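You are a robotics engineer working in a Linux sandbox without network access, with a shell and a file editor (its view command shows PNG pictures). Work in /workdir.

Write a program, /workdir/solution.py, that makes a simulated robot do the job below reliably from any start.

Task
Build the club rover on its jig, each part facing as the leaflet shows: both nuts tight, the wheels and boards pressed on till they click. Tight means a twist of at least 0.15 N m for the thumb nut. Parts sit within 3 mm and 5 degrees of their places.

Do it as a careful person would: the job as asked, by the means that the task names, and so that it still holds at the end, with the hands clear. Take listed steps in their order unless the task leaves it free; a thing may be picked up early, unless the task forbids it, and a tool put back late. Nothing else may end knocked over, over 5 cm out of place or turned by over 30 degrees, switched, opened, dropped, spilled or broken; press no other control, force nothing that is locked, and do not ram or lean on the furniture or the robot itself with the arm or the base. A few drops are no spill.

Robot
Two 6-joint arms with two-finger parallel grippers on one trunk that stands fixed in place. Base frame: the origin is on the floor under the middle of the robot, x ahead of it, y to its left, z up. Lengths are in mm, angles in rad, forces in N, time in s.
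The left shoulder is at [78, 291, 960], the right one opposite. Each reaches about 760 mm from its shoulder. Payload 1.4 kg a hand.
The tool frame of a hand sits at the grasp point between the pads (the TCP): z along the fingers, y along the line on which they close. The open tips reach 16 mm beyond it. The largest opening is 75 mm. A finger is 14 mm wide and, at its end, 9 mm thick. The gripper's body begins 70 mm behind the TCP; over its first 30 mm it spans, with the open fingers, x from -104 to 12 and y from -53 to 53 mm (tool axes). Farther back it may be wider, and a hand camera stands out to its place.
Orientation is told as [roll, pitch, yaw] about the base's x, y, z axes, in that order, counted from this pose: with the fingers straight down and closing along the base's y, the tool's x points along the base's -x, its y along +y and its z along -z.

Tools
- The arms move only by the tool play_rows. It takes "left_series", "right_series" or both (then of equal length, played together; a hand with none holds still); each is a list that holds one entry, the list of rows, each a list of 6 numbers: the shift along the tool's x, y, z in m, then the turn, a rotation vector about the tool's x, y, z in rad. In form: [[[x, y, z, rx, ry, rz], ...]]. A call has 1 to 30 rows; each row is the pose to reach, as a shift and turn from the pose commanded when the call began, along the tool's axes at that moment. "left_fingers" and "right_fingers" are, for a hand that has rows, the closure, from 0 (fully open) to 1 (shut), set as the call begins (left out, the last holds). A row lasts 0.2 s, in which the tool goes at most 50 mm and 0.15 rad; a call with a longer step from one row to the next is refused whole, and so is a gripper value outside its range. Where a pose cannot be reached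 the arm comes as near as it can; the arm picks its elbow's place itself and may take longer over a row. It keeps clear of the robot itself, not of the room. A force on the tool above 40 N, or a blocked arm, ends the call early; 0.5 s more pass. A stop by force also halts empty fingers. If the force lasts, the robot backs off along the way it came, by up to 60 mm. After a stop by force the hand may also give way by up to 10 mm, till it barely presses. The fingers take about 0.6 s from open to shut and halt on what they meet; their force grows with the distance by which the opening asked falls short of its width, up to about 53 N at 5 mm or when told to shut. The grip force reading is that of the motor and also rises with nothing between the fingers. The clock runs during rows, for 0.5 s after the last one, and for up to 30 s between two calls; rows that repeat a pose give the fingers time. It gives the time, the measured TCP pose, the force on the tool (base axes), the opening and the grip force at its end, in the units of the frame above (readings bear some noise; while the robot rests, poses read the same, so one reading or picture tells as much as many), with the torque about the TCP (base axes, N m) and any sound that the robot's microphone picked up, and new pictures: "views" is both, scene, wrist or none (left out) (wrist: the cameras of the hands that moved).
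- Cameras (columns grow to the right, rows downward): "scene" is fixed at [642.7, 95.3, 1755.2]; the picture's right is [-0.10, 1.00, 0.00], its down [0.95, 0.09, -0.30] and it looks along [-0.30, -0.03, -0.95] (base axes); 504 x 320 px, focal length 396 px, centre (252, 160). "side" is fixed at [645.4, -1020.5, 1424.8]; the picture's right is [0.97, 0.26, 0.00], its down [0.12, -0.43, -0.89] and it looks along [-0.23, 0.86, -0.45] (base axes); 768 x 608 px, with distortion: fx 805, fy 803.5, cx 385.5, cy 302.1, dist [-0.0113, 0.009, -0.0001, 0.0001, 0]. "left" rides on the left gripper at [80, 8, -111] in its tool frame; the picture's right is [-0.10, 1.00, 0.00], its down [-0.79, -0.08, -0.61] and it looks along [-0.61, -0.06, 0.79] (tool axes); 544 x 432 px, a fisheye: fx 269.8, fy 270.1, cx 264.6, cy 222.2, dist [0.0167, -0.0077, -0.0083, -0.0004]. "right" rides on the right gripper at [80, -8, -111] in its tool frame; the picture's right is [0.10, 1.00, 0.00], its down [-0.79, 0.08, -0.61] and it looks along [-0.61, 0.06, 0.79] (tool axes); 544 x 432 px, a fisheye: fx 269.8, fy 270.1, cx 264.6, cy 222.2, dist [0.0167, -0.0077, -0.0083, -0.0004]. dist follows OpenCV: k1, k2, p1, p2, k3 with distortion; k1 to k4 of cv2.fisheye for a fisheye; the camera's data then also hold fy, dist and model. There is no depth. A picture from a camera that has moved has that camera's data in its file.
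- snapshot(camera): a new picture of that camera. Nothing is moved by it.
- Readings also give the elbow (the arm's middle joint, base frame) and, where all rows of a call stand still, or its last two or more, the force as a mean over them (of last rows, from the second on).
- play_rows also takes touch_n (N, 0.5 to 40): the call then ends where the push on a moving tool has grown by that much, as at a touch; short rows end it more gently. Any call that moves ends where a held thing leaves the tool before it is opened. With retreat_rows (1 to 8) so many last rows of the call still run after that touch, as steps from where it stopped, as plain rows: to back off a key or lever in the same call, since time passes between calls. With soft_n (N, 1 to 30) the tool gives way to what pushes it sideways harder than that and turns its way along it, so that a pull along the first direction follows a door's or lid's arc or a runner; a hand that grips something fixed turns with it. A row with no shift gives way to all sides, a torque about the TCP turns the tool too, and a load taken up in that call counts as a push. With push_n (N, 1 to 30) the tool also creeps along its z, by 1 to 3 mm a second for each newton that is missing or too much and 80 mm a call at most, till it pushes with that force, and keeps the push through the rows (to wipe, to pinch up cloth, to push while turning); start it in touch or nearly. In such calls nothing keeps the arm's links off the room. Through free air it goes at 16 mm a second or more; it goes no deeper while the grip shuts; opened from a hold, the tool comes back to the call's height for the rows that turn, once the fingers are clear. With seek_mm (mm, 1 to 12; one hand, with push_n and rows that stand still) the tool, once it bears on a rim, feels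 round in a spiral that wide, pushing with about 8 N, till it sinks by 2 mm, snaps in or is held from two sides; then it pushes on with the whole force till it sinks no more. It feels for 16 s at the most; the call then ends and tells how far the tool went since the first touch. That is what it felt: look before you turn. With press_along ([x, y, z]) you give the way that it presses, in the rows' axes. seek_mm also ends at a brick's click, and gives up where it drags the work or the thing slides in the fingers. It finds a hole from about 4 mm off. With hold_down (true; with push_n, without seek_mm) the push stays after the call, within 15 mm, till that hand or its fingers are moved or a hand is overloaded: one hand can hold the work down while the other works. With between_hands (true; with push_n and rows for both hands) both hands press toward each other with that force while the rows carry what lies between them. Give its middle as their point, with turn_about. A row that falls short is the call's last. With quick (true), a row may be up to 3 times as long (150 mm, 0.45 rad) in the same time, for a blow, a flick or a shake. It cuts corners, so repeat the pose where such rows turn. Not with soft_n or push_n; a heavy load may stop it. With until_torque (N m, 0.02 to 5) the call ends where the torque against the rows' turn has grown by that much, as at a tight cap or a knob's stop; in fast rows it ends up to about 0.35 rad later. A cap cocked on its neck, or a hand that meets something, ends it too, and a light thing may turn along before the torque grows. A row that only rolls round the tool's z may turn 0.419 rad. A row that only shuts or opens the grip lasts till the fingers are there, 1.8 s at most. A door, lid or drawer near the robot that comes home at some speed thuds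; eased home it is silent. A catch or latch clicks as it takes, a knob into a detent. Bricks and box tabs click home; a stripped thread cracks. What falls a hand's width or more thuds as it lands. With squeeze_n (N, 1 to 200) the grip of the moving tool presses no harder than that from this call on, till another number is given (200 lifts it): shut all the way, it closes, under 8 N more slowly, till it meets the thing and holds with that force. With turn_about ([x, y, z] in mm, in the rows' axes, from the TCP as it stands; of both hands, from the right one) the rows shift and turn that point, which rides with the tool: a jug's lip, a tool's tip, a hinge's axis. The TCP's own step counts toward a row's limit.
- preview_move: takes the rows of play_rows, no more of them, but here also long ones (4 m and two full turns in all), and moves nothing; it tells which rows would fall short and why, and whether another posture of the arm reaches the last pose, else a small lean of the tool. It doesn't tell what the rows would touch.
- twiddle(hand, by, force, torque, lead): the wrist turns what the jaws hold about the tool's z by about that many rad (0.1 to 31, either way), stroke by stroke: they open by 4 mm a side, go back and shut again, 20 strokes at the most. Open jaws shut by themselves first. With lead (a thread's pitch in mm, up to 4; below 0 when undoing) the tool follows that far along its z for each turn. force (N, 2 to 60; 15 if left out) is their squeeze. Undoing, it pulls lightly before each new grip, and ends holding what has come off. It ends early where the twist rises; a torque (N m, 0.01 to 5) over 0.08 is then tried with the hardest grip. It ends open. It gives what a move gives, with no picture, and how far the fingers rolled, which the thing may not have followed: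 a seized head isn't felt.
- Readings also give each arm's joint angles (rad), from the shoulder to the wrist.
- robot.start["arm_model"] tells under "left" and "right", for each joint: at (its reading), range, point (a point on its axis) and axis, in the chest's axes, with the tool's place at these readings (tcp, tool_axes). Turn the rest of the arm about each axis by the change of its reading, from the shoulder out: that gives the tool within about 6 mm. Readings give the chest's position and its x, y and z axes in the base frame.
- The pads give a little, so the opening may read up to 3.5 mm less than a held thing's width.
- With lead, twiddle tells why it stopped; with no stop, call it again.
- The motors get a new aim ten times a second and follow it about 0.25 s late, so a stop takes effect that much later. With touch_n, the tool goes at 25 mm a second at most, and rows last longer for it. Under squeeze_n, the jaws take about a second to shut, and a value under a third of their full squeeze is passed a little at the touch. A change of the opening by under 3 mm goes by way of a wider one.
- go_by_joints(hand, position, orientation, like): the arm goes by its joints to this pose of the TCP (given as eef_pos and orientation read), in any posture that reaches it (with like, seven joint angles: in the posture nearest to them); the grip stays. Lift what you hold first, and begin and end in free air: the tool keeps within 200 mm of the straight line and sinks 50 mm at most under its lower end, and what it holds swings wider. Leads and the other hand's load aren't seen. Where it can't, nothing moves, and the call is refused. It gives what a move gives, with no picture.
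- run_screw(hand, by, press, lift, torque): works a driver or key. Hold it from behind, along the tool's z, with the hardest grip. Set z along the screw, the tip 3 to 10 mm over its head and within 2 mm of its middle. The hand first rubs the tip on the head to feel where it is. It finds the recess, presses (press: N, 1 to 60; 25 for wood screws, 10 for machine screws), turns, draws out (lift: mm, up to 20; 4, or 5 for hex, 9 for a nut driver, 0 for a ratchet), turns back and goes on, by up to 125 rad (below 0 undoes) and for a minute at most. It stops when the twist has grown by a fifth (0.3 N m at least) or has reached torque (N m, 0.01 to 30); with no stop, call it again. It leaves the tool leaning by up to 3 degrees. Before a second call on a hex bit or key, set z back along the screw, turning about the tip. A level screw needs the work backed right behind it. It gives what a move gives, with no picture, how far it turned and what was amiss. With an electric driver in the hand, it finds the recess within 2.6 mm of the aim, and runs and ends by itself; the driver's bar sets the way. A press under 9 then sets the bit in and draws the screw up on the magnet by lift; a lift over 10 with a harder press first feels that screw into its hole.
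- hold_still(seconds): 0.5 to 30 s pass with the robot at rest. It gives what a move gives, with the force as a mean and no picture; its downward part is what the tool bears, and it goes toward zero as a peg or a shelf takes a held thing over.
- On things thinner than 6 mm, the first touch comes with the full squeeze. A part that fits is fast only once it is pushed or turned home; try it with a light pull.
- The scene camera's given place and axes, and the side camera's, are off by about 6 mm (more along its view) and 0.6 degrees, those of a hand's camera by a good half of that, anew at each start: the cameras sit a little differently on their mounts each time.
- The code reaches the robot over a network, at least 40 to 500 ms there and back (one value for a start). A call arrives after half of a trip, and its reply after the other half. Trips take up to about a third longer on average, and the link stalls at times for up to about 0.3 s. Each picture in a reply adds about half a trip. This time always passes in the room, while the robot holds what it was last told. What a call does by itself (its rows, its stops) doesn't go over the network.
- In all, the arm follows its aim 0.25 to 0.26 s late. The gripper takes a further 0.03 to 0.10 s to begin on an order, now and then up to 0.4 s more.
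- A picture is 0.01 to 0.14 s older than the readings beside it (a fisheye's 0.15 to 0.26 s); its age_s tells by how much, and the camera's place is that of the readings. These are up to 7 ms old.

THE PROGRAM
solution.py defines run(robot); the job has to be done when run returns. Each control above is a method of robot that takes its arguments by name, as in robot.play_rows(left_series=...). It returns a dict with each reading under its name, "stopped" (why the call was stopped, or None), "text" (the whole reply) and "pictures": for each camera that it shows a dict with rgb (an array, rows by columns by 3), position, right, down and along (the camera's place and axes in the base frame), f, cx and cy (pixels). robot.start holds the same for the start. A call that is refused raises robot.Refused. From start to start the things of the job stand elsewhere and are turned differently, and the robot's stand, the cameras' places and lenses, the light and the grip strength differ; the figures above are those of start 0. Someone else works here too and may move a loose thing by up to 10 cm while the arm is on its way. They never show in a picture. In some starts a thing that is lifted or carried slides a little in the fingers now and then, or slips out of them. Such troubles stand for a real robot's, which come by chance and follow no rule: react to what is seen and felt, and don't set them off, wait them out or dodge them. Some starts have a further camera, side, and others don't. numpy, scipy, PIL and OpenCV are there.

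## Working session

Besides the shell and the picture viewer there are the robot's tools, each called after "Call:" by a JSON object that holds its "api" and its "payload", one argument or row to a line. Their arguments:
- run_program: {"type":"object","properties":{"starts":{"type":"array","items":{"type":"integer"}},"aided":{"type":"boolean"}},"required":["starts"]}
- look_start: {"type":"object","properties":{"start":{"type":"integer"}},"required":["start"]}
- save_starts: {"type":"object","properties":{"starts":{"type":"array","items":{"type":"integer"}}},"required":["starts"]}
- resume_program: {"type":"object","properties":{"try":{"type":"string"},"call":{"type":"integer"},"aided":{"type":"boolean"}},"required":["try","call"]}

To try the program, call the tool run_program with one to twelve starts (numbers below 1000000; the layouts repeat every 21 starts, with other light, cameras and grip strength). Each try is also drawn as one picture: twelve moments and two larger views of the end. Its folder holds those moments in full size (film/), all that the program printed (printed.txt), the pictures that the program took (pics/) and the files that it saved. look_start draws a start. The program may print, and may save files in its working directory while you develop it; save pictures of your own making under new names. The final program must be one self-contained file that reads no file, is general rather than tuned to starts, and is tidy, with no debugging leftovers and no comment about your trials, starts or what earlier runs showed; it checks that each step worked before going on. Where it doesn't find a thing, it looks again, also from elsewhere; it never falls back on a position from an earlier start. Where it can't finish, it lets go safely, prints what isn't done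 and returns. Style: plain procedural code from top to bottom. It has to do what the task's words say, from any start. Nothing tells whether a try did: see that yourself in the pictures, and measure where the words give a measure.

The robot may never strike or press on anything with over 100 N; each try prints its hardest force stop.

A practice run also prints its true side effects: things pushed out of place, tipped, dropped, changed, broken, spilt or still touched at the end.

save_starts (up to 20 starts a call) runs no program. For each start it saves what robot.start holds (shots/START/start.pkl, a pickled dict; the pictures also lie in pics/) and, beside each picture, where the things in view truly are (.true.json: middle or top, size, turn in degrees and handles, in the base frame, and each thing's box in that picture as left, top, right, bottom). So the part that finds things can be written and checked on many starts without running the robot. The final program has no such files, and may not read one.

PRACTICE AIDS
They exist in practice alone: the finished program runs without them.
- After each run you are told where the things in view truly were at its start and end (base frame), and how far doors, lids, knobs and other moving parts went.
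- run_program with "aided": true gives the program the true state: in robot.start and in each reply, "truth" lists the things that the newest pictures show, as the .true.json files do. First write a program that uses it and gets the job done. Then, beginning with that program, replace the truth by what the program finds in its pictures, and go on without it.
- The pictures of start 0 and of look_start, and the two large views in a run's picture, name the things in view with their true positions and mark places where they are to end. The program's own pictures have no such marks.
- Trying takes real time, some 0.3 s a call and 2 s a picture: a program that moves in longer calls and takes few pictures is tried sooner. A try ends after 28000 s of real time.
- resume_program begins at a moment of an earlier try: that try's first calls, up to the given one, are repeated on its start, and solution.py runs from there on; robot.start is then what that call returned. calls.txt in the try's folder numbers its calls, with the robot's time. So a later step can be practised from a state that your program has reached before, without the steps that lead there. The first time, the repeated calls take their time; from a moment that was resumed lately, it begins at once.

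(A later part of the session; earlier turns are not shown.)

```bash
cd /workdir; sed -n 1330,1790p solution.py
```

```text
        q, sights, fars = viewpoints(job, arm, target, (170, 200, 240, 290, 350, 430))
        cost = fars / 110 + 2 * np.maximum(sights[:, 2] + 0.65, 0) + 0.25 * norm(q - arm.q)
        for view in earlier:
            cost += 6 * np.maximum(sights @ unit(target - view.pose[:3, 3]) - 0.7, 0)
        options += [(cost[index], arm, q[index]) for index in np.argsort(cost)[:24:4]]
    for _, arm, q in sorted(options, key=lambda option: option[0]):
        view = look_from(job, arm, q)
        if view is not None and view.sure:
            return view
    return None


def survey(job, points):
    """Pictures from the hands that show each of these points well, and twice if that can be done."""
    options = []
    for arm in job.arms.values():
        q = np.concatenate([viewpoints(job, arm, point, (250, 310, 390, 480))[0] for point in points[::len(points) // 14 + 1]])
        options += [(arm, row) for row in q[::len(q) // 1500 + 1]]
    cameras = np.concatenate([true_tool(job, arm, np.reshape([q for a, q in options if a is arm], (-1, 6))) @ mount_pose(arm)
                              for arm in job.arms.values()])
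    local = carry(inverse(cameras), points)
    across, down = np.arctan2(local[..., 0], local[..., 2]), np.arctan2(local[..., 1], np.hypot(local[..., 0], local[..., 2]))
    steep = np.minimum((cameras[:, None, 2, 3] - MAT) / norm(local) / 0.7, 1)
    worth = (np.hypot(across, down) < 0.82) * (down < -0.15) * (down > -0.62) * steep * np.minimum(330 / norm(local), 1) ** 2
    wanted, chosen, views = np.ones(len(points)), [], []
    while len(chosen) < 14 and (worth @ wanted).max() > 0.016 * len(points) + 0.5:
        best = (worth @ wanted).argmax()
        chosen.append(options[best])
        wanted *= 1 - 0.75 * worth[best]
        worth *= np.minimum(norm(cameras[:, :3, 3] - cameras[best, :3, 3]) / 120, 1)[:, None]
    while chosen:
        arm, q = chosen.pop(np.argmin([norm(q - arm.q) + 100 * (arm.hand == "right") for arm, q in chosen]))
        views.append(look_from(job, arm, q))
    return [view for view in views if view is not None and view.sure]


def bench_points(middle=(0, 0), radius=1000):
    """Points just above the bench, where a loose part may lie."""
    points = np.mgrid[-420:421:30, -190:171:30, MAT + 10:MAT + 11].reshape(3, -1).T
    return points[norm(points[:, :2] - middle[:2]) < radius]


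def find_leaflet(job, views):
    """Finds where the leaflet stands by the pictures on it, which are darker than the paper round them."""
    middles = np.array([(-153, 222), (-50, 215), (50, 132), (168, 142), (-140, 45), (-28, 52), (128, 50)])
    ring = turn(2, np.arange(10) * np.pi / 5)[:, :2, 0]
    flat = (middles[:, None] + np.array([16, 46])[:, None, None, None] * ring).reshape(-1, 2)
    points = carry(shift(0, 0, TABLE) @ turn(0, np.radians(59.5)), np.c_[flat, np.zeros(len(flat))])
    poses = np.array([shift(x, y, 0) @ turn(2, np.radians(yaw)) for x in range(-120, 121, 5) for y in range(160, 206, 5) for yaw in range(-12, 13, 2)])
    total = np.zeros(len(poses))
    for view in views:
        pixels = project(view, carry(inverse(view.pose) @ poses, points))
        inner, outer = np.split(np.where(in_picture(view, pixels), np.log(sample(view.image, pixels).sum(-1) + 60), np.nan), 2, 1)
        total += np.nan_to_num(np.clip(outer - inner, -0.6, 0.6)).mean(1)
    if total.max() > 0.5 + max(np.median(total), 0):
        job.leaflet = [poses[total.argmax()]]


def tone_cells(tones):
    cells = np.clip((tones - TONE_CORNER) / TONE_STEP, 0, np.array(TONE_CELLS) - 1).astype(int)
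    return np.ravel_multi_index(np.moveaxis(cells, -1, 0), TONE_CELLS)


@lru_cache(None)
def tone_shares():
    """How often each paint shows in each cell of tones under changing light, shade and gloss. The last row: anything at all."""
    random, count, shares = np.random.default_rng(0), 20000, []
    for name, (*colour, spread) in PAINTS.items():
        light = np.exp(random.normal(0, 0.13 * spread ** 2, count)) * np.minimum(random.uniform(0.3, 2.2, count), 1)
        gloss = GLOSS.get(name, 0.02) * 260 * random.random(count) ** 6
        cells = tone_cells(tone(np.minimum(np.outer(light, colour) + gloss[:, None], 255)))
        counts = np.bincount(cells, minlength=np.prod(TONE_CELLS)).reshape(TONE_CELLS) / count
        shares.append(sum(share * gaussian_filter(counts, width / TONE_STEP) for share, width in ((0.7, 0.2), (0.3, 0.5))).ravel())
    return np.float32(shares + [np.mean(shares, 0) + 2 * STRAY_SHARE])


def backdrop(job, view, ways, others):
    """Along a 2-D array of rays: the cells of the picture's tones, how well known things explain them, and how far these are."""
    pixels = project(view, ways)
    cells = tone_cells(tone(sample(view.image, pixels)))
    depth, paint, thing, _ = cast([(UNKNOWN, EYE), (job.setting, EYE)] + others + view.near, view.pose, ways.reshape(-1, 3))
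    depth, paint = np.where(thing == 0, 1e4, depth).reshape(cells.shape), np.where(thing == 0, -1, paint).reshape(cells.shape)
    explained = np.max([cv2.dilate(np.uint8(paint == index), np.ones((3, 3))) * tone_shares()[index, cells] for index in np.unique(paint)], 0)
    return cells, explained, np.where(in_picture(view, pixels), depth, 0)


def evidence(cells, explained, paint):
    """Log of the odds that pixels show a paint rather than what is known to be there."""
    return np.clip(np.log((tone_shares()[paint, cells] + STRAY_SHARE) / (explained + STRAY_SHARE)), -2, 3)


def cluttered(points):
    """Whether points lie among the tools and leads beside the mat."""
    return (np.abs(points[..., 0]) > 410) & (points[..., 1] > 55)


def likely_spots(job, kind, views, others, count):
    """Points just above the bench where the pictures show most of a part's telling colours."""
    grid = np.moveaxis(np.mgrid[-480:481:4, -196:241:4], 0, -1)
    floor = floor_map(job, job.parts)[grid[..., 1] - MAP_CORNER[1], grid[..., 0] - MAP_CORNER[0]]
    points = np.dstack([grid, np.minimum(floor, DECK) + 10])
    total, weights = 0, 0.3
    for view in views:
        local = carry(inverse(view.pose), points)
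        cells, explained, depth = backdrop(job, view, unit(local), others)
        weight = (depth > norm(local) - 15) * np.minimum(300 / norm(local), 1.5) ** 3
        odds = np.max([evidence(cells, explained + 0.5 * tone_shares()[-1, cells], PAINT_INDEX[paint]) for paint in kind.telling], 0)
        total, weights = total + weight * np.maximum(odds, 0) ** 2, weights + weight
    heat, spots = cv2.GaussianBlur(total / weights, (0, 0), kind.radius / 10) * np.where(cluttered(grid), 0.05, 1), []
    while len(spots) < count and (not spots or heat.max() > 0.15 * spots[0][1]):
        spots.append((points[np.unravel_index(heat.argmax(), heat.shape)], heat.max()))
        heat[norm(grid - spots[-1][0][:2]) < 1.3 * kind.radius + 10] = 0
    return [spot for spot, _ in spots]


def appearances(kind):
    """For each direction of sight: evenly spread points on the part as it looks from there, their paints, and its area."""
    if kind.looks is None:
        points, paints, areas = [], [], []
        grid = np.mgrid[-1.3:1.3:44j, -1.3:1.3:44j, 60:61].reshape(3, -1).T
        for sight in SIGHTS:
            axes = Rotation.align_vectors([sight], [UP])[0].as_matrix()
            eye = pose_of(axes, kind.middle - 60 * kind.radius * sight)
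            depth, paint, thing, _ = cast([(kind.shape, EYE)], eye, unit(grid))
            seen = np.flatnonzero(thing == 0)
            chosen = seen[(np.arange(110) * 0.618034 % 1 * len(seen)).astype(int)]
            points.append(carry(eye, unit(grid)[chosen] * depth[chosen, None]))
            paints.append(paint[chosen])
            areas.append(len(seen) * (kind.radius * 2.6 / 43) ** 2)
        kind.looks = np.float32(points), np.array(paints), np.array(areas)
    return kind.looks


def patch_about(job, view, kind, spot, others):
    """The evidence for each of a part's paints round a spot, as a pinhole camera aimed there would see it: a pixel a mm."""
    toward = carry(inverse(view.pose), spot)
    far, half = norm(toward), int(1.3 * kind.radius + 25)
    aim = pose_of(Rotation.align_vectors([toward], [UP])[0].as_matrix(), (0, 0, 0))
    ways = np.moveaxis(np.mgrid[-half:half + 1, -half:half + 1], 0, -1)
    ways = unit(np.dstack([ways, np.full(ways.shape[:2], far)]))
    cells, explained, depth = backdrop(job, view, carry(aim, ways), others)
    odds = np.zeros((len(PAINTS),) + depth.shape, np.float32)
    for paint in {solid.paint for solid in kind.shape.solids}:
        odds[paint] = evidence(cells, explained, paint)
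    middle = depth[half - 12:half + 13, half - 12:half + 13]
    return Record(view=view, pose=view.pose @ aim, far=far, half=half, odds=odds, depth=depth * ways[..., 2],
                  worth=(middle > far - 30).mean() / far)


def colour_score(kind, patches, poses):
    """The evidence for a part at each of these poses, as an area."""
    points, paints, areas = appearances(kind)
    total = 0
    for patch in patches:
        local = np.float32(inverse(patch.pose) @ poses)
        look_ = (local[:, 2, :3] @ SIGHTS.T).argmax(1)
        seen = carry(local, points[look_])
        cells = np.clip(seen[..., :2] * (patch.far / seen[..., 2:]) + patch.half + 0.5, 0, 2 * patch.half).astype(np.int32)
        odds = patch.odds[paints[look_], cells[..., 0], cells[..., 1]] * (seen[..., 2] < patch.depth[cells[..., 0], cells[..., 1]] + 3)
        total = total + odds.mean(1) * areas[look_] * patch.worth
    return total / sum(patch.worth for patch in patches)


def differences(kind, pose, poses):
    """How far a part's outline would have to move from one pose to each of the others."""
    middles = norm(carry(poses, kind.middle[None])[:, 0] - carry(pose, kind.middle))
    cosines = (np.einsum("tij,nij->tn", (pose @ kind.turns)[:, :3, :3], poses[:, :3, :3]).max(0) - 1) / 2
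    return middles + kind.radius * np.arccos(np.clip(cosines, -1, 1))


def distinct_best(kind, poses, scores, count, spacing):
    chosen, scores = [], scores.copy()
    while len(chosen) < count and scores.max() > -np.inf:
        chosen.append(scores.argmax())
        scores[differences(kind, poses[chosen[-1]], poses) < spacing * kind.radius] = -np.inf
    return poses[chosen]


def search_pose(job, part, views, spot, others):
    """The pose near a spot in which a part explains the pictures best, with the fit's quality. None if the spot isn't seen."""
    kind, random = part.kind, np.random.default_rng(0)
    views = sorted(views, key=lambda view: norm(view.pose[:3, 3] - spot))
    views = [view for view in views if in_picture(view, project(view, carry(inverse(view.pose), spot)))][:6]
    patches = sorted((patch_about(job, view, kind, spot, others) for view in views), key=lambda patch: -patch.worth)[:4]
    patches = [patch for patch in patches if patch.worth > 1e-3]
    if not patches:
        return None
    lying = np.array([turn(2, yaw) @ rest.pose for rest in kind.rests for yaw in np.radians(np.arange(0, 360, 15))])
    poses = np.tile(EYE, (5000, 1, 1))
    poses[:, :3, :3] = Rotation.random(len(poses), random_state=1).as_matrix()
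    poses[:2500, :3, :3] = lying[np.arange(2500) % len(lying), :3, :3]
    poses[:, :3, 3] = spot + random.normal(0, 2 + kind.radius / 6, (len(poses), 3)) - poses[:, :3, :3] @ kind.middle
    poses[:, 2, 3] -= clearance(floor_map(job, job.parts), poses, kind.shape.corners[::2])
    poses = distinct_best(kind, poses, colour_score(kind, patches, poses), 32, 0.5)
    for size in np.geomspace(1, 0.15, 12):
        nudges = np.tile(EYE, (len(poses), int(900 / len(poses)), 1, 1))
        steps = random.normal(0, size, nudges[:, 1:].shape[:2] + (6,)) * (3, 3, 3, 0.16, 0.16, 0.16)
        nudges[:, 1:, :3, :3] = Rotation.from_rotvec(steps[..., 3:].reshape(-1, 3)).as_matrix().reshape(steps.shape[:2] + (3, 3))
        nudges[:, 1:, :3, 3] = steps[..., :3]
        tried = poses[:, None] @ shift(kind.middle) @ nudges @ shift(-kind.middle)
        scores = colour_score(kind, patches, tried.reshape(-1, 4, 4)).reshape(tried.shape[:2])
        poses = distinct_best(kind, tried[np.arange(len(tried)), scores.argmax(1)], scores.max(1), max(4, int(0.8 * len(tried))), 0.4)
    scene, fits = [(job.setting, EYE)] + others, []
    for pose in poses:
        found = fit_edges(kind.shape, pose, [patch.view for patch in patches], scene, (3, 3, 3, 0.15, 0.15, 0.15), (4, 2), shift(kind.middle))
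        found.colour = colour_score(kind, patches, found.pose[None])[0] / appearances(kind)[2].mean()
        found.quality, found.views = found.score * max(found.colour, 0), [patch.view for patch in patches]
        fits.append(found)
    best = max(fits, key=lambda found: found.quality)
    rivals = [found.quality for found in fits if differences(kind, best.pose, found.pose[None])[0] > 0.5 * kind.radius]
    best.lead = best.quality / max(rivals + [0.01])
    return best


def presence(job, part, pose, view):
    """How well one picture shows a part at a pose: the share of it that is in sight, of its outline that is found, and its colours' evidence."""
    kind = part.kind
    patch = patch_about(job, view, kind, carry(pose, kind.middle), known_parts(job, part))
    patch.worth = 1
    edges = fit_edges(kind.shape, pose, [view], surroundings(job, part), (0.5, 0.5, 0.5, 0.01, 0.01, 0.01), (2,), shift(kind.middle))
    colour = colour_score(kind, [patch], pose[None])[0]
    patch.odds[:] = 1
    in_sight = colour_score(kind, [patch], pose[None])[0]
    patch.depth[:] = np.inf
    return in_sight / colour_score(kind, [patch], pose[None])[0], edges.score, colour / (in_sight + 1)


def convincing(found):
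    return found is not None and (found.score > 0.33 and found.colour > 0.6 or found.score > 0.43 and found.colour > 0.3)


def look_closely(job, part, spot, views):
    """Takes close pictures of a spot from several sides, until they show the part there or show that it isn't."""
    close, found = [], None
    for count in range(4):
        close += [view for view in [view_of(job, spot, close)] if view is not None]
        if count:
            found = search_pose(job, part, close + views, spot, known_parts(job, part))
            if found is None or found.quality < 0.1 * count or (convincing(found) and found.lead > 1.15):
                break
            spot = carry(found.pose, part.kind.middle)
    return found


def note_place(job, part, found):
    part.pose = refit_lying(job, part, found.pose, found.views, (3, 2)).pose
    part.views, part.spot = found.views, carry(part.pose, part.kind.middle)
    part.plain = found.lead > 1.3 and found.quality > 0.55 and (part.kind in (WHEEL, CLAMP) or laid_flat(job, part, part.pose) is not None)


def find_part(job, part, views):
    """Looks for a part in these pictures, and has a closer look where they leave doubt. Tells whether it was found."""
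    others, doubtful = known_parts(job, part), []
    for spot in likely_spots(job, part.kind, views, others, 3):
        found = search_pose(job, part, views, spot, others)
        if convincing(found):
            note_place(job, part, found)
            return True
        doubtful.append(spot)
    for spot in doubtful:
        found = look_closely(job, part, spot, views)
        if convincing(found):
            note_place(job, part, found)
            return True
    return False


def find_parts(job, views):
    """Finds the parts that have no pose. Of two alike, the one that lies farther left is to go on the left."""
    for kind in (MOTOR, CLAMP, BATTERY, LINE_SENSOR, WHEEL, CONTROLLER, SONAR, NUT):
        missing = [part for part in job.parts if part.kind is kind and part.pose is None]
        if all([find_part(job, part, views) for part in missing]) and len(missing) == 2 and missing[0].spot[0] > missing[1].spot[0]:
            first, second = [{key: vars(part)[key] for key in ("pose", "views", "spot", "plain")} for part in missing]
            vars(missing[0]).update(second)
            vars(missing[1]).update(first)


def locate(job, part):
    """Makes sure of how a loose part lies. If it isn't where it was, it is sought round about, then on the whole bench."""
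    if part.pose is not None and part.plain:
        return
    for radius in (0, 140, 1000, 1000)[0 if part.spot is not None else 2:]:
        if radius:
            part.pose = None
            views = survey(job, bench_points(UP if part.spot is None else part.spot, radius))
            if not find_part(job, part, views):
                continue
        found = look_closely(job, part, part.spot, part.views)
        if convincing(found):
            return note_place(job, part, found)
    part.pose = None
    raise Trouble(f"the {part.name} is nowhere to be seen")


def lose_sight_of(part):
    """What was known about a part's pose no longer holds."""
    part.views, part.plain = [], False
    if part.pose is not None:
        part.spot = carry(part.pose, part.kind.middle)


# ---------------------------------------------------------------- choosing grasps

def grasps_for(kind):
    if kind.grasps is None:
        kind.grasps = grasps_of(kind.shape, kind.pinches)
    return kind.grasps


def some_grasps(grasps, chosen):
    return Record(poses=grasps.poses[chosen], widths=grasps.widths[chosen], costs=grasps.costs[chosen])


def seat_costs(job, arm, part, grasps, maps):
    """For each grasp the cost of bringing the part into its place, and the part's pose there.

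    The part goes the last `drop` mm without the fingers needing room. The clamp's holes allow a slant.
    It costs more if the arm would lose its reach once the part has swivelled a little between the pads.
    """
    slants = np.array((0, 4, -4, 8, -8) if part.kind is CLAMP else (0,))
    seats = job.chassis @ shift(-part.way * part.drop) @ part.home @ turn(0, np.radians(slants))[:, None] @ part.kind.turns
    seats, lift = seats.reshape(-1, 4, 4), -part.way * (part.stroke + 8 - part.drop)
    sunk = shift(1.5 * part.way - 2.5 * UP) if part.kind is WHEEL or part.kind is SONAR else EYE
    cost, tools = grasp_table(job, arm, grasps, sunk @ seats, maps, 2, lift)
    if part.kind is SONAR:
        cost = np.minimum(cost, 0.9 + grasp_table(job, arm, grasps, shift(1.5 * part.way) @ seats, maps, 2, lift)[0])
    swivelled = shift(lift) @ tools[np.isfinite(cost)] @ turn(1, np.array([-0.1, 0.1]))[:, None]
    cost[np.isfinite(cost)] += 1.2 * (solve(job, arm, swivelled)[1].min(0) < 0.045)
    cost += np.repeat(np.abs(slants) / 8, len(part.kind.turns))[:, None]
    return cost.min(0), seats[cost.argmin(0)]


def free_spots(job, part, maps):
    """A few well separated spots on the mat where there is room to lay the part down, out of the wheels' way, the best first."""
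    free = (maps[1] < MAT + 1) & (maps[0] > MAT - 0.01)
    room = cv2.distanceTransform(free.astype(np.uint8), cv2.DIST_L2, 3)
    spots = np.mgrid[-330:331:10, -140:121:10].reshape(2, -1).T
    spare = room[spots[:, 1] - MAP_CORNER[1], spots[:, 0] - MAP_CORNER[0]] - part.kind.radius
    feet = carry(inverse(job.jig), np.array(list(ARM_FOOT.values())))[:, :2]
    awkward = np.abs(norm(spots[:, None] - feet) - 400)
    spare[(np.abs(spots[:, 0]) < 130 + part.kind.radius) & (spots[:, 1] > 25 - part.kind.radius)] = 0
    cost = np.where(spare > 4, awkward.min(1) / 100 + awkward.max(1) / 200 - np.minimum(spare, 30) / 20, np.inf)
    chosen = []
    while np.isfinite(cost.min()) and len(chosen) < 4:
        chosen.append(spots[cost.argmin()])
        cost[norm(spots - chosen[-1]) < 90] = np.inf
    return chosen


def set_downs(job, part, maps, slant=0.0):
    """Poses in which the part may be laid down on the way, each with a cost for the chance that it topples.

    It is let go aslant by the share `slant` of the angle that would tip it over.
    """
    for spot in free_spots(job, part, maps):
        for rest in [rest for rest in part.kind.rests if rest.tipping > 9]:
            round_on_top = part.kind.round_about is not None and abs(rest.pose[2, part.kind.round_about]) > 0.9
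            for angle in {-slant * rest.tipping, slant * rest.tipping}:
                pose = turn(0, np.radians(angle)) @ rest.pose
                height = MAT - carry(pose, part.kind.shape.corners)[:, 2].min()
                for yaw in range(0, 1 if round_on_top and not slant else 360, 30):
                    yield shift(*spot, height) @ turn(2, np.radians(yaw)) @ pose, 3 + 12 / rest.tipping


def thinned(cost, count):
    """Indices of the cheapest few grasps and of an even choice among the other possible ones."""
    possible = np.flatnonzero(np.isfinite(cost))
    return np.r_[possible[np.argsort(cost[possible])[:count // 4]], possible[::len(possible) // count + 1]]


def meeting_poses(job):
    """Poses of a part, turned every way, low over the bench between the two arms."""
    poses = np.tile(EYE, (1500, 1, 1))
    poses[:, :3, :3] = Rotation.random(len(poses), random_state=0).as_matrix()
    poses[:, :3, 3] = carry(inverse(job.jig), np.array([(420, 0, 880), (480, 0, 890), (390, 0, 900)]))[np.arange(len(poses)) % 3]
    return poses


def hands_apart(giving, width, takings, widths):
    """The least distance between a gripper on a part and another one at each of these grasps, also while that one comes."""
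    space = np.zeros(len(takings))
    for other in np.unique(widths):
        points = np.r_[pad_points(other + 10)[::2], pad_points(other, False)[:40], body_points(other + 10)[::2]]
        poses = inverse(giving) @ takings[widths == other]
        poses = np.float32([poses, shift(0, 0, 14) @ poses, poses @ shift(0, 0, -14)])
        space[widths == other] = distance_to_gripper(carry(poses, np.float32(points)), width).min((0, 2))
    return space


def meeting_room(job, arm, tools):
    """The room that an arm has to its limits at these poses in the air and on the way to them."""
    room = np.minimum(solve(job, arm, tools)[1], solve(job, arm, tools @ shift(0, 0, -STANDOFF - 20))[1])
    return np.where(tools[..., 2, 2] < 0.1, room, 0)


def meeting_ease(job, giver, giving, taking, poses, maps):
    """How well two hands can hold a part at each of these poses: the least of their margins, 1 being ample."""
    taker = job.arms[OTHER[giver.hand]]
    holds = (giver, poses @ giving), (taker, poses @ taking)
    q, other_q = [solve(job, arm, tools)[0] for arm, tools in holds]
    margins = [meeting_room(job, arm, tools) / 0.6 for arm, tools in holds]
    margins += [clearance(maps[2], tools, body_points(40)[::2]) / 70 for _, tools in holds]
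    margins += [arms_apart(job, giver, q, other_q, ARM_BALLS) / 70, arms_apart(job, taker, other_q, q, ARM_BALLS) / 70]
    return np.min(margins, 0)


def best_meeting(job, giver, giving, taking, pose, maps):
    random = np.random.default_rng(0)
    for size in np.geomspace(1, 0.3, 6):
        steps = random.normal(0, size, (100, 6)) * (25, 25, 25, 0.15, 0.15, 0.15)
        tried = pose @ np.array([EYE] + [from_step(step) for step in steps])
        ease = meeting_ease(job, giver, giving, taking, tried, maps)
        pose = tried[(np.minimum(ease, 0.9) - tried[:, 2, 3] / 600).argmax()]
    return pose


def hand_overs(job, giver, grasps, givings, to_go, maps):
    """For grasps of one hand, the cheapest way on by the other hand: cost, the other's grasp, and where they meet."""
    meetings, takings = meeting_poses(job), np.unique(thinned(to_go, 50))
    taken = some_grasps(grasps, takings)
    their_room = meeting_room(job, job.arms[OTHER[giver.hand]], meetings[:, None] @ taken.poses)
    for index in givings if len(takings) else ():
        giving = grasps.poses[index]
        room = np.minimum(meeting_room(job, giver, meetings @ giving)[:, None], their_room)
        space = hands_apart(giving, grasps.widths[index], taken.poses, taken.widths)
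        cost = to_go[takings] + 2 * taken.poses[:, :3, 2] @ giving[:3, 2] + np.maximum(9 - space, 0) / 2 + 0.4 / np.maximum(room.max(0), 0.1)
        cost[(space < 2) | (room.max(0) < 0.15)] = np.inf
        for choice in np.argsort(cost)[:min(3, np.isfinite(cost).sum())]:
            poses = meetings[np.argsort(-room[:, choice])[:8]]
            ease = meeting_ease(job, giver, giving, taken.poses[choice], poses, maps)
            if ease.max() > 0.25:
                yield index, cost[choice] + 4, takings[choice], poses[ease.argmax()]
                break


def for_both_arms(job, costs, *arguments):
    """A table of costs and one of poses, a row for each arm."""
    return map(np.array, zip(*[costs(job, arm, *arguments) for arm in job.arms.values()]))


def plan_move(job, part, slant=0.0):
    """The next move with a part: which arm takes it how, who takes it over, and where it goes. None if there is none.

    The move is final if it ends at the part's place. Otherwise the part is laid down to be grasped anew.
    """
    maps, grasps, turns = height_map(job, [part]), grasps_for(part.kind), part.kind.turns
    takes, lying = for_both_arms(job, grasp_costs, grasps, part.pose @ turns, maps)
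    to_go, goals = for_both_arms(job, seat_costs, part, grasps, maps)
    takes += np.random.default_rng(part.tries).random(takes.shape) * min(part.tries, 3) * 0.4
    final, passed_to = np.ones(to_go.shape, bool), np.full(to_go.shape, -1)
    if (takes + to_go).min() > 7.5 and np.isfinite(takes).any():
        chosen = np.unique(np.concatenate([thinned(cost, 70) for cost in (*takes, *to_go, grasps.costs)]))
        grasps = some_grasps(grasps, chosen)
        takes, lying, to_go, goals, final, passed_to = [table[:, chosen] for table in (takes, lying, to_go, goals, final, passed_to)]
        stops = [(*for_both_arms(job, grasp_costs, grasps, pose @ turns, maps), risk) for pose, risk in set_downs(job, part, maps, slant)]
        direct, seats = to_go.copy(), goals.copy()
        for givings in (takes + np.inf, takes, np.min([takes] + [stop[0] for stop in stops], 0)):
            for hand, arm in enumerate(job.arms.values()):
                for index, cost, taking, pose in hand_overs(job, arm, grasps, np.unique(thinned(givings[hand], 60)), direct[1 - hand], maps):
                    if cost < to_go[hand, index]:
                        to_go[hand, index], goals[hand, index], passed_to[hand, index] = cost, pose, taking
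```

```bash
cd /workdir; sed -n 1790,2200p solution.py
```

```text
                        to_go[hand, index], goals[hand, index], passed_to[hand, index] = cost, pose, taking
            for cost, poses, risk in stops * 3:
                through = cost + (cost + to_go).min() + risk
                better = through < to_go
                to_go[better], goals[better], final[better], passed_to[better] = through[better], poses[better], False, -1
            if (takes + to_go).min() < 12:
                break
    hand, index = np.unravel_index((takes + to_go).argmin(), takes.shape)
    if not np.isfinite(to_go[hand, index]) or takes[hand, index] > 4.5:
        return None
    move = Record(arm=job.arms[HANDS[hand]], grasp=grasps.poses[index], width=grasps.widths[index], start=lying[hand, index],
                  goal=goals[hand, index], final=final[hand, index], taker=None, true=None)
    taking = passed_to[hand, index]
    if taking >= 0:
        move.goal = best_meeting(job, move.arm, move.grasp, grasps.poses[taking], move.goal, maps)
        move.taker = Record(arm=job.arms[HANDS[1 - hand]], grasp=grasps.poses[taking], width=grasps.widths[taking], start=move.goal,
                            goal=seats[1 - hand, taking], final=True, true=None)
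    return move


# ---------------------------------------------------------------- parts that lie awkwardly

MOST_SKEW, FAR_OFF, DRAG = np.radians(36), 600.0, 50.0


@lru_cache(None)
def close_hull(hand, gap):
    """Points on a gripper's body and on the very barrel of its camera."""
    body, barrel = body_points(gap), rod("grey", 2, (0, 0), (-26, 21), (2, 21), sides=8)
    return np.r_[body[body[:, 0] < 60], carry(shift(80, 8 if hand == "left" else -8, -111) @ turn(1, -0.657), barrel.corners)]


def pinched_span(points, inset):
    """Where points, given in the tool's frame, begin and end between fingers that are taken as `inset` smaller all round."""
    x, y, z = np.moveaxis(points, -1, 0)
    between_fingers = (z < 16 - inset) & (x < 7 - inset) & (x > np.minimum(1.2 * z - 20, -7) + inset)
    return np.where(between_fingers, y, 99).min(1), np.where(between_fingers, y, -99).max(1)


def skin_of(kind):
    return np.float32(np.r_[appearances(kind)[0].reshape(-1, 3)[::53], kind.shape.points[::len(kind.shape.points) // 400 + 1]])


def rim_bite(kind, poses, true_poses, widths):
    """How far within the pads' outline a round part has the two opposite spots where it is to be pinched. Else it squirts out."""
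    x, _, z = np.moveaxis(carry(np.float32(inverse(poses)), skin_of(kind)), -1, 0)
    within = np.min([16 - z, 7 - x, 0.7 * (x - np.minimum(1.2 * z - 20, -7))], 0)
    across = carry(np.float32(inverse(true_poses)), skin_of(kind))[..., 1]
    return np.min([np.where(side * across > np.array(widths)[..., None] / 2 - 0.15, within, -20).max(-1) for side in SIDES], 0)


def rate_askew(job, arm, part, true, skews, maps):
    """For true grasps changed by small steps: the new grasps, their widths, and how many mm they have to spare."""
    poses = np.tile(EYE, (len(skews), 1, 1))
    poses[:, :3, :3], poses[:, :3, 3] = Rotation.from_rotvec(skews[:, 3:]).as_matrix(), skews[:, :3]
    poses = true.poses @ poses
    local = carry(np.float32(inverse(poses)), skin_of(part.kind))
    low, high = pinched_span(local, -2)
    poses[:, :3, 3] += poses[:, :3, 1] * (low + high)[:, None] / 2
    widths, tools = np.clip(np.ceil((high - low) / 2) * 2, 4, 70), part.pose @ poses
    bite = sum(np.clip(np.diff(pinched_span(local, inset), axis=0)[0] - true.widths + 4, -2, 2) for inset in (2, 3.5, 5)) / 2 + 1.5
    if part.kind.round_about is not None:
        bite = np.minimum(bite, rim_bite(part.kind, poses, true.poses, true.widths) - 3)
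    q, reach = solve(job, arm, np.array([tools, shift(0, 0, 25) @ tools, tools @ shift(0, 0, -STANDOFF)]))
    reach = np.minimum((reach - 0.04) * 100, wrist_room(job, arm, q, maps[1]) - 8).min(0)
    spare = np.min([bite, reach, 68 - high + low, local[..., 2].min(1) + 38, (MOST_SKEW - norm(skews[:, 3:])) * 40], 0)
    for width in np.unique(widths):
        chosen, gap = widths == width, min(width + 6, 75)
        spare[chosen] = np.min([spare[chosen], clearance(maps[1], tools[chosen], close_hull(arm.hand, gap)) - 0.5,
                                2 * clearance(maps[0], tools[chosen], pad_points(gap)) + 1], 0)
    return poses, widths, spare


def plan_askew(job, part, maps):
    """A grasp that misses a pinch's direction by some degrees, or None. It serves to lift a part that no true grasp reaches."""
    grasps, random, options = grasps_for(part.kind), np.random.default_rng(part.tries), []
    grasps = Record(poses=(part.kind.turns[:, None] @ grasps.poses).reshape(-1, 4, 4), widths=np.tile(grasps.widths, len(part.kind.turns)))
    downward = np.flatnonzero((part.pose @ grasps.poses)[:, 2, 2] < -0.3)
    for arm in job.arms.values() if len(downward) else ():
        index, skews = random.choice(downward, 5000), np.zeros((5000, 6))
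        for size in np.geomspace(1, 0.1, 9):
            skews += random.normal(0, size, skews.shape) * (3, 0, 2, 0.3, 0.15, 0.3)
            true = Record(poses=grasps.poses[index], widths=grasps.widths[index])
            poses, widths, spare = rate_askew(job, arm, part, true, skews, maps)
            slope = np.abs((part.pose @ poses)[:, 2, 1])
            best = np.argsort(4 * slope + 2 * norm(skews[:, 3:]) + np.maximum(norm(skews[:, :3]) - 5, 0) - spare)[:int(20 + 100 * size)]
            options.append(Record(arm=arm, grasp=poses[best[0]], width=widths[best[0]], start=part.pose, spare=spare[best[0]],
                                  true=Record(grasp=true.poses[best[0]], width=true.widths[best[0]]),
                                  cost=9 - spare[best[0]] + 4 * slope[best[0]] + 2 * norm(skews[best[0], 3:])))
            index, skews = [np.repeat(table[best], 800 // len(best), 0) for table in (index, skews)]
    return min((option for option in options if option.spare > -2), key=lambda option: option.cost, default=None)


def plan_fetch(job, part):
    """The surest grasp, true or else askew, to lift a part from where it lies, wherever it may go then. None if there is none."""
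    maps, grasps = height_map(job, [part]), grasps_for(part.kind)
    costs, lying = for_both_arms(job, grasp_costs, grasps, part.pose @ part.kind.turns, maps, 4)
    costs += np.random.default_rng(part.tries).random(costs.shape) * min(part.tries, 3) * 0.3
    hand, index = np.unravel_index(costs.argmin(), costs.shape)
    if costs.min() > 4.5:
        return plan_askew(job, part, maps)
    return Record(arm=job.arms[HANDS[hand]], grasp=grasps.poses[index], width=grasps.widths[index], start=lying[hand, index],
                  true=None, cost=costs.min())


def plan_drag(job, part):
    """How a shut hand's tip can rest on a far part, just past its middle, and the way to draw it nearer. None if there is none."""
    maps, corners, middle = height_map(job, [part]), carry(part.pose, part.kind.shape.corners), carry(part.pose, part.kind.middle)
    ways = turn(2, np.radians(np.arange(0, 360, 5)))[:, :3, 0]
    slid = np.array([[shift(way * far) for way in ways] for far in np.linspace(5, DRAG + 5, 7)])
    free = clearance(maps[0], slid, corners).min(0) > -2
    ways, leeway = ways[free], np.minimum(*[np.cumprod([np.roll(free, side * n) for n in (1, 2)], 0).sum(0) for side in SIDES])[free]
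    headings, tilts, rolls = np.radians(np.mgrid[0:360:4, 40:67:2, -90:91:15].reshape(3, -1))
    tools = turn(2, headings) @ turn(1, -tilts) @ pose_of(FINGERS_DOWN, (0, 0, 0)) @ turn(2, rolls)
    tips = carry(tools, np.array([(x, side * 2.7, 15.5) for x in (-4.6, 5.8) for side in SIDES]))
    weights = np.exp(tips[..., 2:].min(1, keepdims=True) - tips[..., 2:])
    tips, options = (weights * tips).sum(1) / weights.sum(1), []
    to_feet = (carry(inverse(job.jig), np.array([ARM_FOOT[hand] for hand in job.arms])) - middle) * (1, 1, 0)
    for arm, toward in zip(job.arms.values(), unit(to_feet)) if len(ways) and norm(to_feet).min() > FAR_OFF else ():
        way = ways[(ways @ toward + 0.15 * leeway).argmax()]
        tools[:, :3, 3] = np.r_[middle[:2] - 4.5 * way[:2], corners[:, 2].max()] - tips
        ends = np.array([tools, shift(way * DRAG) @ tools])
        q, reach = solve(job, arm, np.r_[ends, shift(0, 0, 12) @ ends[:1]])
        spare = np.min([(reach.min(0) - 0.04) * 100, wrist_room(job, arm, q, maps[1]).min(0) - 8,
                        2 * clearance(maps[1], ends, close_hull(arm.hand, 0)).min(0) - 4], 0)
        best = spare.argmax()
        options.append(Record(arm=arm, tool=tools[best].copy(), way=way, spare=spare[best], gain=way @ toward))
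    options = [option for option in options if option.spare > 0 and option.gain > 0.5]
    return max(options, key=lambda option: option.spare + 10 * option.gain, default=None)


# ---------------------------------------------------------------- picking up and laying down

def between_pads(grasp, tool):
    """The pose that a part takes in the hand: the pads set its side and two of its angles."""
    step = to_step(inverse(grasp) @ tool) * (1, 0, 1, 0, 1, 0)
    return inverse(grasp @ from_step(step))


def close_on(job, arm, part, move):
    """Brings the open fingers from their standoff round the part and shuts them. Gives the part's pose in the hand."""
    goal = part.pose @ move.grasp
    creep(job, arm, goal @ shift(0, 0, -14))
    for _ in range(4):
        hover(job, arm, goal, 1.1, 4)
        tool = inverse(part.pose) @ actual(job, arm)
        if move.true is None or part.kind.round_about is None or rim_bite(part.kind, tool, move.true.grasp, move.true.width) > 2.3:
            break
    else:
        raise Trouble(f"the fingers fall short of the {part.name}")
    stay(job, arm, 3 if move.true is None else 7, 0, squeeze_n=200 if move.true is None else 20)
    true = move.true or move
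    if not true.width - 5 < arm.gap < move.width + 2.5:
        raise Trouble(f"the {part.name} is not between the fingers")
    turned = np.clip((move.width - arm.gap) / max(move.width - true.width, 1), 0, 1)
    return between_pads(between(move.grasp, true.grasp, 11)[int(10 * turned)], tool)


def confirm_place(job, arm, part):
    """Looks whether the part still lies where the hand is about to reach for it, and how exactly."""
    view = hands_seen_from(job, look(job, arm))
    found = refit_lying(job, part, part.pose, [view] + part.views[:2])
    in_sight, edges, colour = presence(job, part, found.pose, view)
    missing = in_sight > 0.5 and view.sure and (edges < 0.2 and colour < 0.8 or edges < 0.36 and edges * colour < 0.15)
    found_again = part.missed_at is not None and norm(part.missed_at - part.spot) < 4 and edges > 0.08
    if missing and not found_again:
        part.missed_at = part.spot
        raise Trouble(f"the {part.name} is not where it was")
    if edges > 0.2:
        part.pose = found.pose


def lift_off(job, arm):
    """Lifts the held part off the bench, and draws it out from under the robot's plate if it lies there."""
    under = PLATE_FRONT + 15 - carry(job.jig @ arm.held.pose, arm.held.kind.shape.corners)[:, 0].min()
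    tool = commanded(job, arm)
    steps = [(0, 0), (0, 14), (max(under, 0) / 3, 22), (max(under, 0), 25)]
    follow(job, arm, [shift(out * job.jig[0, :3] + up * UP) @ tool for out, up in steps], 12)


def pick(job, part, move):
    arm = move.arm
    part.pose, job.heard = move.start, []
    travel_to(job, arm, part.pose @ move.grasp @ shift(0, 0, -STANDOFF), opening_for(move.width))
    confirm_place(job, arm, part)
    arm.grip = close_on(job, arm, part, move)
    arm.held, arm.width, part.origin = part, (move.true or move).width, part.pose
    lose_sight_of(part)
    if way_to_go(job, part) is None:
        lift_off(job, arm)


def check_grip(job, arm, views, askew=False):
    if arm.gap < arm.width - 6:
        raise Trouble(f"the {arm.held.name} has slipped out")
    found = refit_widely(job, arm.held, arm.held.pose, views, 4, 0.2) if askew else refit_held(job, arm, views)
    grip, arm.fit = inverse(actual(job, arm)) @ found.pose, found.score
    if found.score * found.count > 8:
        arm.grip, arm.held.pose = grip, found.pose


def hand_over(job, giver, move):
    """Holds the part out for the other hand, which takes it with the grasp of `move`."""
    part, taker = giver.held, move.arm
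    park(job, taker)
    travel_to(job, giver, move.start @ inverse(giver.grip))
    check_grip(job, giver, [look(job, giver)])
    travel_to(job, taker, part.pose @ move.grasp @ shift(0, 0, -STANDOFF - 15), opening_for(move.width))
    for back in (STANDOFF, 24):
        creep(job, taker, part.pose @ move.grasp @ shift(0, 0, -back))
        found = refit_widely(job, part, part.pose, [hands_seen_from(job, look(job, taker))], 5, 0.04)
        if found.score < 0.25:
            raise Trouble(f"the {taker.hand} hand does not see the {part.name} in the other")
        giver.grip, part.pose = inverse(actual(job, giver)) @ found.pose, found.pose
    taker.grip = close_on(job, taker, part, move)
    taker.held, taker.width = part, move.width
    release(job, giver, 8)
    park(job, giver)
    check_grip(job, taker, [look(job, taker)])


def relax(job, arm):
    """Takes the load off the hand where it stands."""
    play(job, arm, np.linspace(aimed(arm), arm.q + arm.lead, 4)[1:])


def release(job, arm, most=26):
    """Opens the fingers, as far as there is room, and draws them back."""
    part, arm.held = arm.held, None
    tool, heights = actual(job, arm), height_map(job, [part])[0]
    room = [clearance(heights, tool, pad_points(arm.gap + more)) for more in range(0, most + 2, 2)]
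    more = max(8, 2 * np.argmin(np.r_[room, -99] > min(room[0], 1) - 0.5) - 4)
    stay(job, arm, 3, min(75, arm.gap + more))
    for back in (12, STANDOFF):
        with suppress(Trouble):
            creep(job, arm, tool @ shift(0, 0, -back))
    return part


def lay_down(job, arm, pose):
    travel_to(job, arm, shift(0, 0, 20) @ pose @ inverse(arm.grip))
    check_grip(job, arm, [look(job, arm)])
    for height in (7, -0.5):
        creep(job, arm, shift(0, 0, height) @ pose @ inverse(arm.grip))
    arm.held.pose = pose
    lose_sight_of(release(job, arm, 16))


def put_aside(job, arm):
    """Lays the held part down on the mat as the grip allows, if possible so that it can go straight on to its place from there."""
    part, maps = arm.held, height_map(job, [arm.held])
    held = Record(poses=inverse(arm.grip)[None], widths=np.array([arm.gap + 1]).round(), costs=np.zeros(1))
    stops, spots = list(set_downs(job, part, maps)), free_spots(job, part, maps)
    for axes, risk in ((part.origin[:3, :3], 9), (FINGERS_DOWN @ arm.grip[:3, :3], 25)):
        level = pose_of(axes, -axes @ part.kind.middle)
        level[2, 3] += MAT - carry(level, part.kind.shape.corners)[:, 2].min()
        stops += [(shift(*spot, 0) @ turn(2, yaw) @ level, risk) for spot in spots for yaw in np.arange(12) * np.pi / 6]
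    options = {}
    for pose, risk in stops:
        for lift in (0, 3, 8, 14)[:2 if risk < 25 else 4]:
            cost, poses = grasp_costs(job, arm, held, shift(0, 0, lift) @ pose @ part.kind.turns, maps)
            options.setdefault(risk, []).extend([(risk + cost[0] + lift, poses[0])] * int(np.isfinite(cost[0])))
    grasps = some_grasps(grasps_for(part.kind), thinned(grasps_for(part.kind).costs, 500))
    to_go = next(for_both_arms(job, seat_costs, part, grasps, maps))

    def whole_cost(option):
        takes = next(for_both_arms(job, grasp_costs, grasps, option[1] @ part.kind.turns[::3], maps))
        return option[0] + min((takes + to_go).min(), 10 + 8 * np.isinf(takes).all() - 8 * np.isfinite(takes).mean())
    cheapest = [option for alike in options.values() for option in sorted(alike, key=lambda option: option[0])[:12]]
    for _, pose in sorted(cheapest, key=whole_cost):
        if way_to(job, arm, solve(job, arm, shift(0, 0, 20) @ pose @ inverse(arm.grip))[0]) is not None:
            return lay_down(job, arm, pose)
    raise Trouble(f"there is no place to lay the {part.name} down")


def watch(job, arm, part, earlier=()):
    """A list of the other hand's view of a part while this hand works there, from another side than the earlier ones. It may be empty."""
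    other, tool = job.arms[OTHER[arm.hand]], actual(job, arm)
    target = carry(part.pose, part.kind.middle)
    q, sights, fars = viewpoints(job, other, target, (180, 220, 260, 310, 370))
    free = np.flatnonzero(arms_apart(job, other, q, arm.q) > 48)
    q, sights, fars = q[free], sights[free], fars[free]
    own = unit(target - (tool @ mount_pose(arm))[:3, 3])
    scene = [(gripper(arm.gap), tool)] + known_parts(job, part)
    spots = carry(part.pose, part.kind.shape.corners[::len(part.kind.shape.corners) // 7]) * 0.9 + 0.1 * target
    hidden = np.mean([cast(scene, shift(spot), -sights)[0] < 500 for spot in spots], 0)
    cost = fars / 150 - 1.5 * norm(np.cross(sights, own)) + 0.15 * norm(q - other.q) + 2 * hidden + 3 * np.abs(sights[:, 2] + 0.6)
    for view in earlier:
        cost += 6 * np.maximum(sights @ unit(target - view.pose[:3, 3]) - 0.8, 0)
    for index in np.argsort(cost)[:6]:
        if route(job, other, q[index]) is not None:
            return [view for view in [look_from(job, other, q[index])] if view]
    return []


# ---------------------------------------------------------------- putting in

MOST_LEAD, MOST_PRESSES = 70.0, 4
FEELING_SPOTS = np.array([(radius * np.cos(2.4 * n), radius * np.sin(2.4 * n)) for n, radius in enumerate((0, 1.2, 1.2, 1.4, 1.6, 1.8))])


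def way_left(job, arm, seat):
    """How far the held part still is from its seat, along its way in."""
    return (job.chassis @ seat - arm.held.pose)[:3, 3] @ arm.held.way


def on_way(job, arm, seat, left):
    """The tool's pose when the held part is still `left` mm from its seat, which is given in the chassis' frame."""
    return shift(-arm.held.way * left) @ job.chassis @ seat @ inverse(arm.grip)


def press(job, arm, tools, forces):
    """Plays tool poses while the soft joints press the held part, or else the fingertips, on with these forces."""
    q = joints_for(job, arm, np.array(tools))
    point = carry(tools[-1], 16 * UP) if arm.held is None else carry(arm.held.pose, arm.held.plug)
    give = [force_offset(job, arm, q[-1], point, force) for force in np.eye(3)]
    return play(job, arm, q + arm.lead + np.array(forces) @ give)


def is_in(job, arm, seat):
    return clicked(job) or way_left(job, arm, seat) < arm.held.stroke - arm.held.drop - arm.held.sink


def corner_first(job, arm, seat):
    """Dips one corner of the held part into its bay, slides it into the bay's corner and levels it there."""
    part, maps = arm.held, height_map(job, [arm.held])
    at_rim, options = on_way(job, arm, seat, part.stroke - part.drop), []
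    for toward in np.array([(x, y, 0) for x in SIDES for y in SIDES[part.kind is MOTOR:]]):
        low = (at_rim @ arm.grip)[:3, 3] + (toward - UP) * part.foot
        slant = np.array([0, 0, 0, -0.065 * toward[1], 0.13 * toward[0], 0])
        deepest = shift(low - 3 * UP) @ from_step(slant) @ shift(-low) @ at_rim
        room = np.minimum([clearance(maps[1], deepest, pad_points(arm.gap)), clearance(maps[1], deepest, body_points(arm.gap)) - 4,
                           solve(job, arm, shift(7 * UP + 4 * toward) @ deepest)[1] * 60], 3)
        options.append((norm(low - at_rim[:3, 3]) / 30 - room.min() - 0.2 * room.sum(), toward, low, slant))
    _, toward, low, slant = min(options, key=lambda option: option[0])

    def tool(offset, share=1.0):
        return shift(low + offset) @ from_step(share * slant) @ shift(-low) @ at_rim
    start, end = -toward * (2.5, 3.5, 0), 4 * toward
    hover(job, arm, tool(start + 4 * UP), (1.2, 1.8, 2), 3, arm.grip)
    offsets = np.r_[np.linspace(start + 4 * UP, start - 3 * UP, 6)[1:], np.linspace(start, end, 7)[1:] - 3 * UP]
    tools = [tool(offset) for offset in offsets] + [tool(end - (4 - share) * UP, share) for share in np.linspace(1, 0, 7)[1:]]
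    press(job, arm, tools, np.outer([0, 0, 0, 0.8, 1.6] + [2] * 12, -UP))
    there = (part.pose - at_rim @ arm.grip)[:3, 3] * (1, 1, 0) - 0.5 * toward
    press(job, arm, [tool(offset - 5.5 * UP, 0) for offset in np.linspace(end, there, 4)[1:]], [-2 * UP] * 3)
    return is_in(job, arm, seat)


def feel_in(job, arm, seat, aside):
    """Sets the held part on the rim of its place, a little `aside`, and feels about, pressing lightly, until it slips in."""
    part = arm.held
    rim, level = part.stroke - part.drop, part.way == 0
    aim = shift(aside @ np.eye(3)[level]) @ seat
    hover(job, arm, on_way(job, arm, aim, rim + 3), np.where(level, 0.7, 1.5), 4, arm.grip @ shift(part.plug))
    press(job, arm, [on_way(job, arm, aim, rim + left) for left in (2, 1, 0, -1, -2, -3, -3)], np.outer((0, 0, 0, 0, 0.5, 1, 1.6), part.way))
    lead, drag, middle, spots = np.zeros(3), 2.0, carry(job.chassis @ seat, part.plug), list(FEELING_SPOTS[:5] @ np.eye(3)[level])
    for _ in range(9):
        if is_in(job, arm, seat) or not spots:
            break
        way = unit((middle + spots[0] - carry(part.pose, part.plug)) * level)
        leads = np.linspace(lead, spots[0] + drag * way, 5)[1:]
        press(job, arm, [shift(step) @ on_way(job, arm, seat, rim - 3) for step in leads], [1.3 * part.way] * 4)
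        short = (middle + spots[0] - carry(part.pose, part.plug)) @ way
        lead, drag, spots = leads[-1], np.clip(drag + 0.7 * short, 0.5, 9), spots[int(short < 2):]
    return is_in(job, arm, seat)


def push_home(job, arm, seat):
    """Presses the held part home; a part that should click is pressed harder until it does. Tells whether it is home."""
    part = arm.held
    yielding = force_offset(job, arm, arm.q, carry(part.pose, part.plug), part.way)
    most = MOST_LEAD / apart(actual(job, arm), true_tool(job, arm, arm.q + yielding))[0]
    for force in np.unique(np.minimum(part.forces, most)):
        if clicked(job):
            break
        aside = (part.pose - job.chassis @ seat)[:3, 3] * (part.way == 0)
        goal = shift(0.7 * aside) @ on_way(job, arm, seat, -part.drop if part.clicks else 0)
        press(job, arm, [goal] * 3, np.outer((0.7, 0.85, 1), force * part.way))
    return clicked(job) or not part.clicks


def clicked(job):
    """Whether the last thing heard since the part was taken was a click rather than a coming off."""
    return job.heard[-1:] == [1]


def measure(job, arm, watched, anew=False):
    """Looks at the held part and the chassis with both hands' cameras, and if told to also from a new side."""
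    views = [look(job, arm)] + ([hands_seen_from(job, look(job, job.arms[OTHER[arm.hand]]))] if watched else [])
    views += watch(job, arm, arm.held, views[1:]) if anew else []
    refit_chassis(job, views)
    if arm.held is not None:
        check_grip(job, arm, views)
    return views


def off_home(job, part):
    """How far a part is from its place along its way in and across it, and by how many degrees it is turned."""
    homes = job.chassis @ part.home @ part.kind.turns
    angle = apart(homes, part.pose)[1].min()
    if part.kind.round_about is not None:
        angle = np.degrees(np.arccos(min(homes[0, :3, part.kind.round_about] @ part.pose[:3, part.kind.round_about], 1)))
    left = (homes[0] - part.pose)[:3, 3]
    return left @ part.way, norm(left * (part.way == 0)), angle


def way_to_go(job, part):
    """For a nut on its stud, a wheel on its shaft or a board in its socket, the way that is left. Else None."""
    along, across, angle = off_home(job, part)
    engaged = (part.clicks or part.kind is NUT) and -3 < along < part.stroke - 1.5 and across < 2.5 and angle < 8
    return along if engaged else None
```

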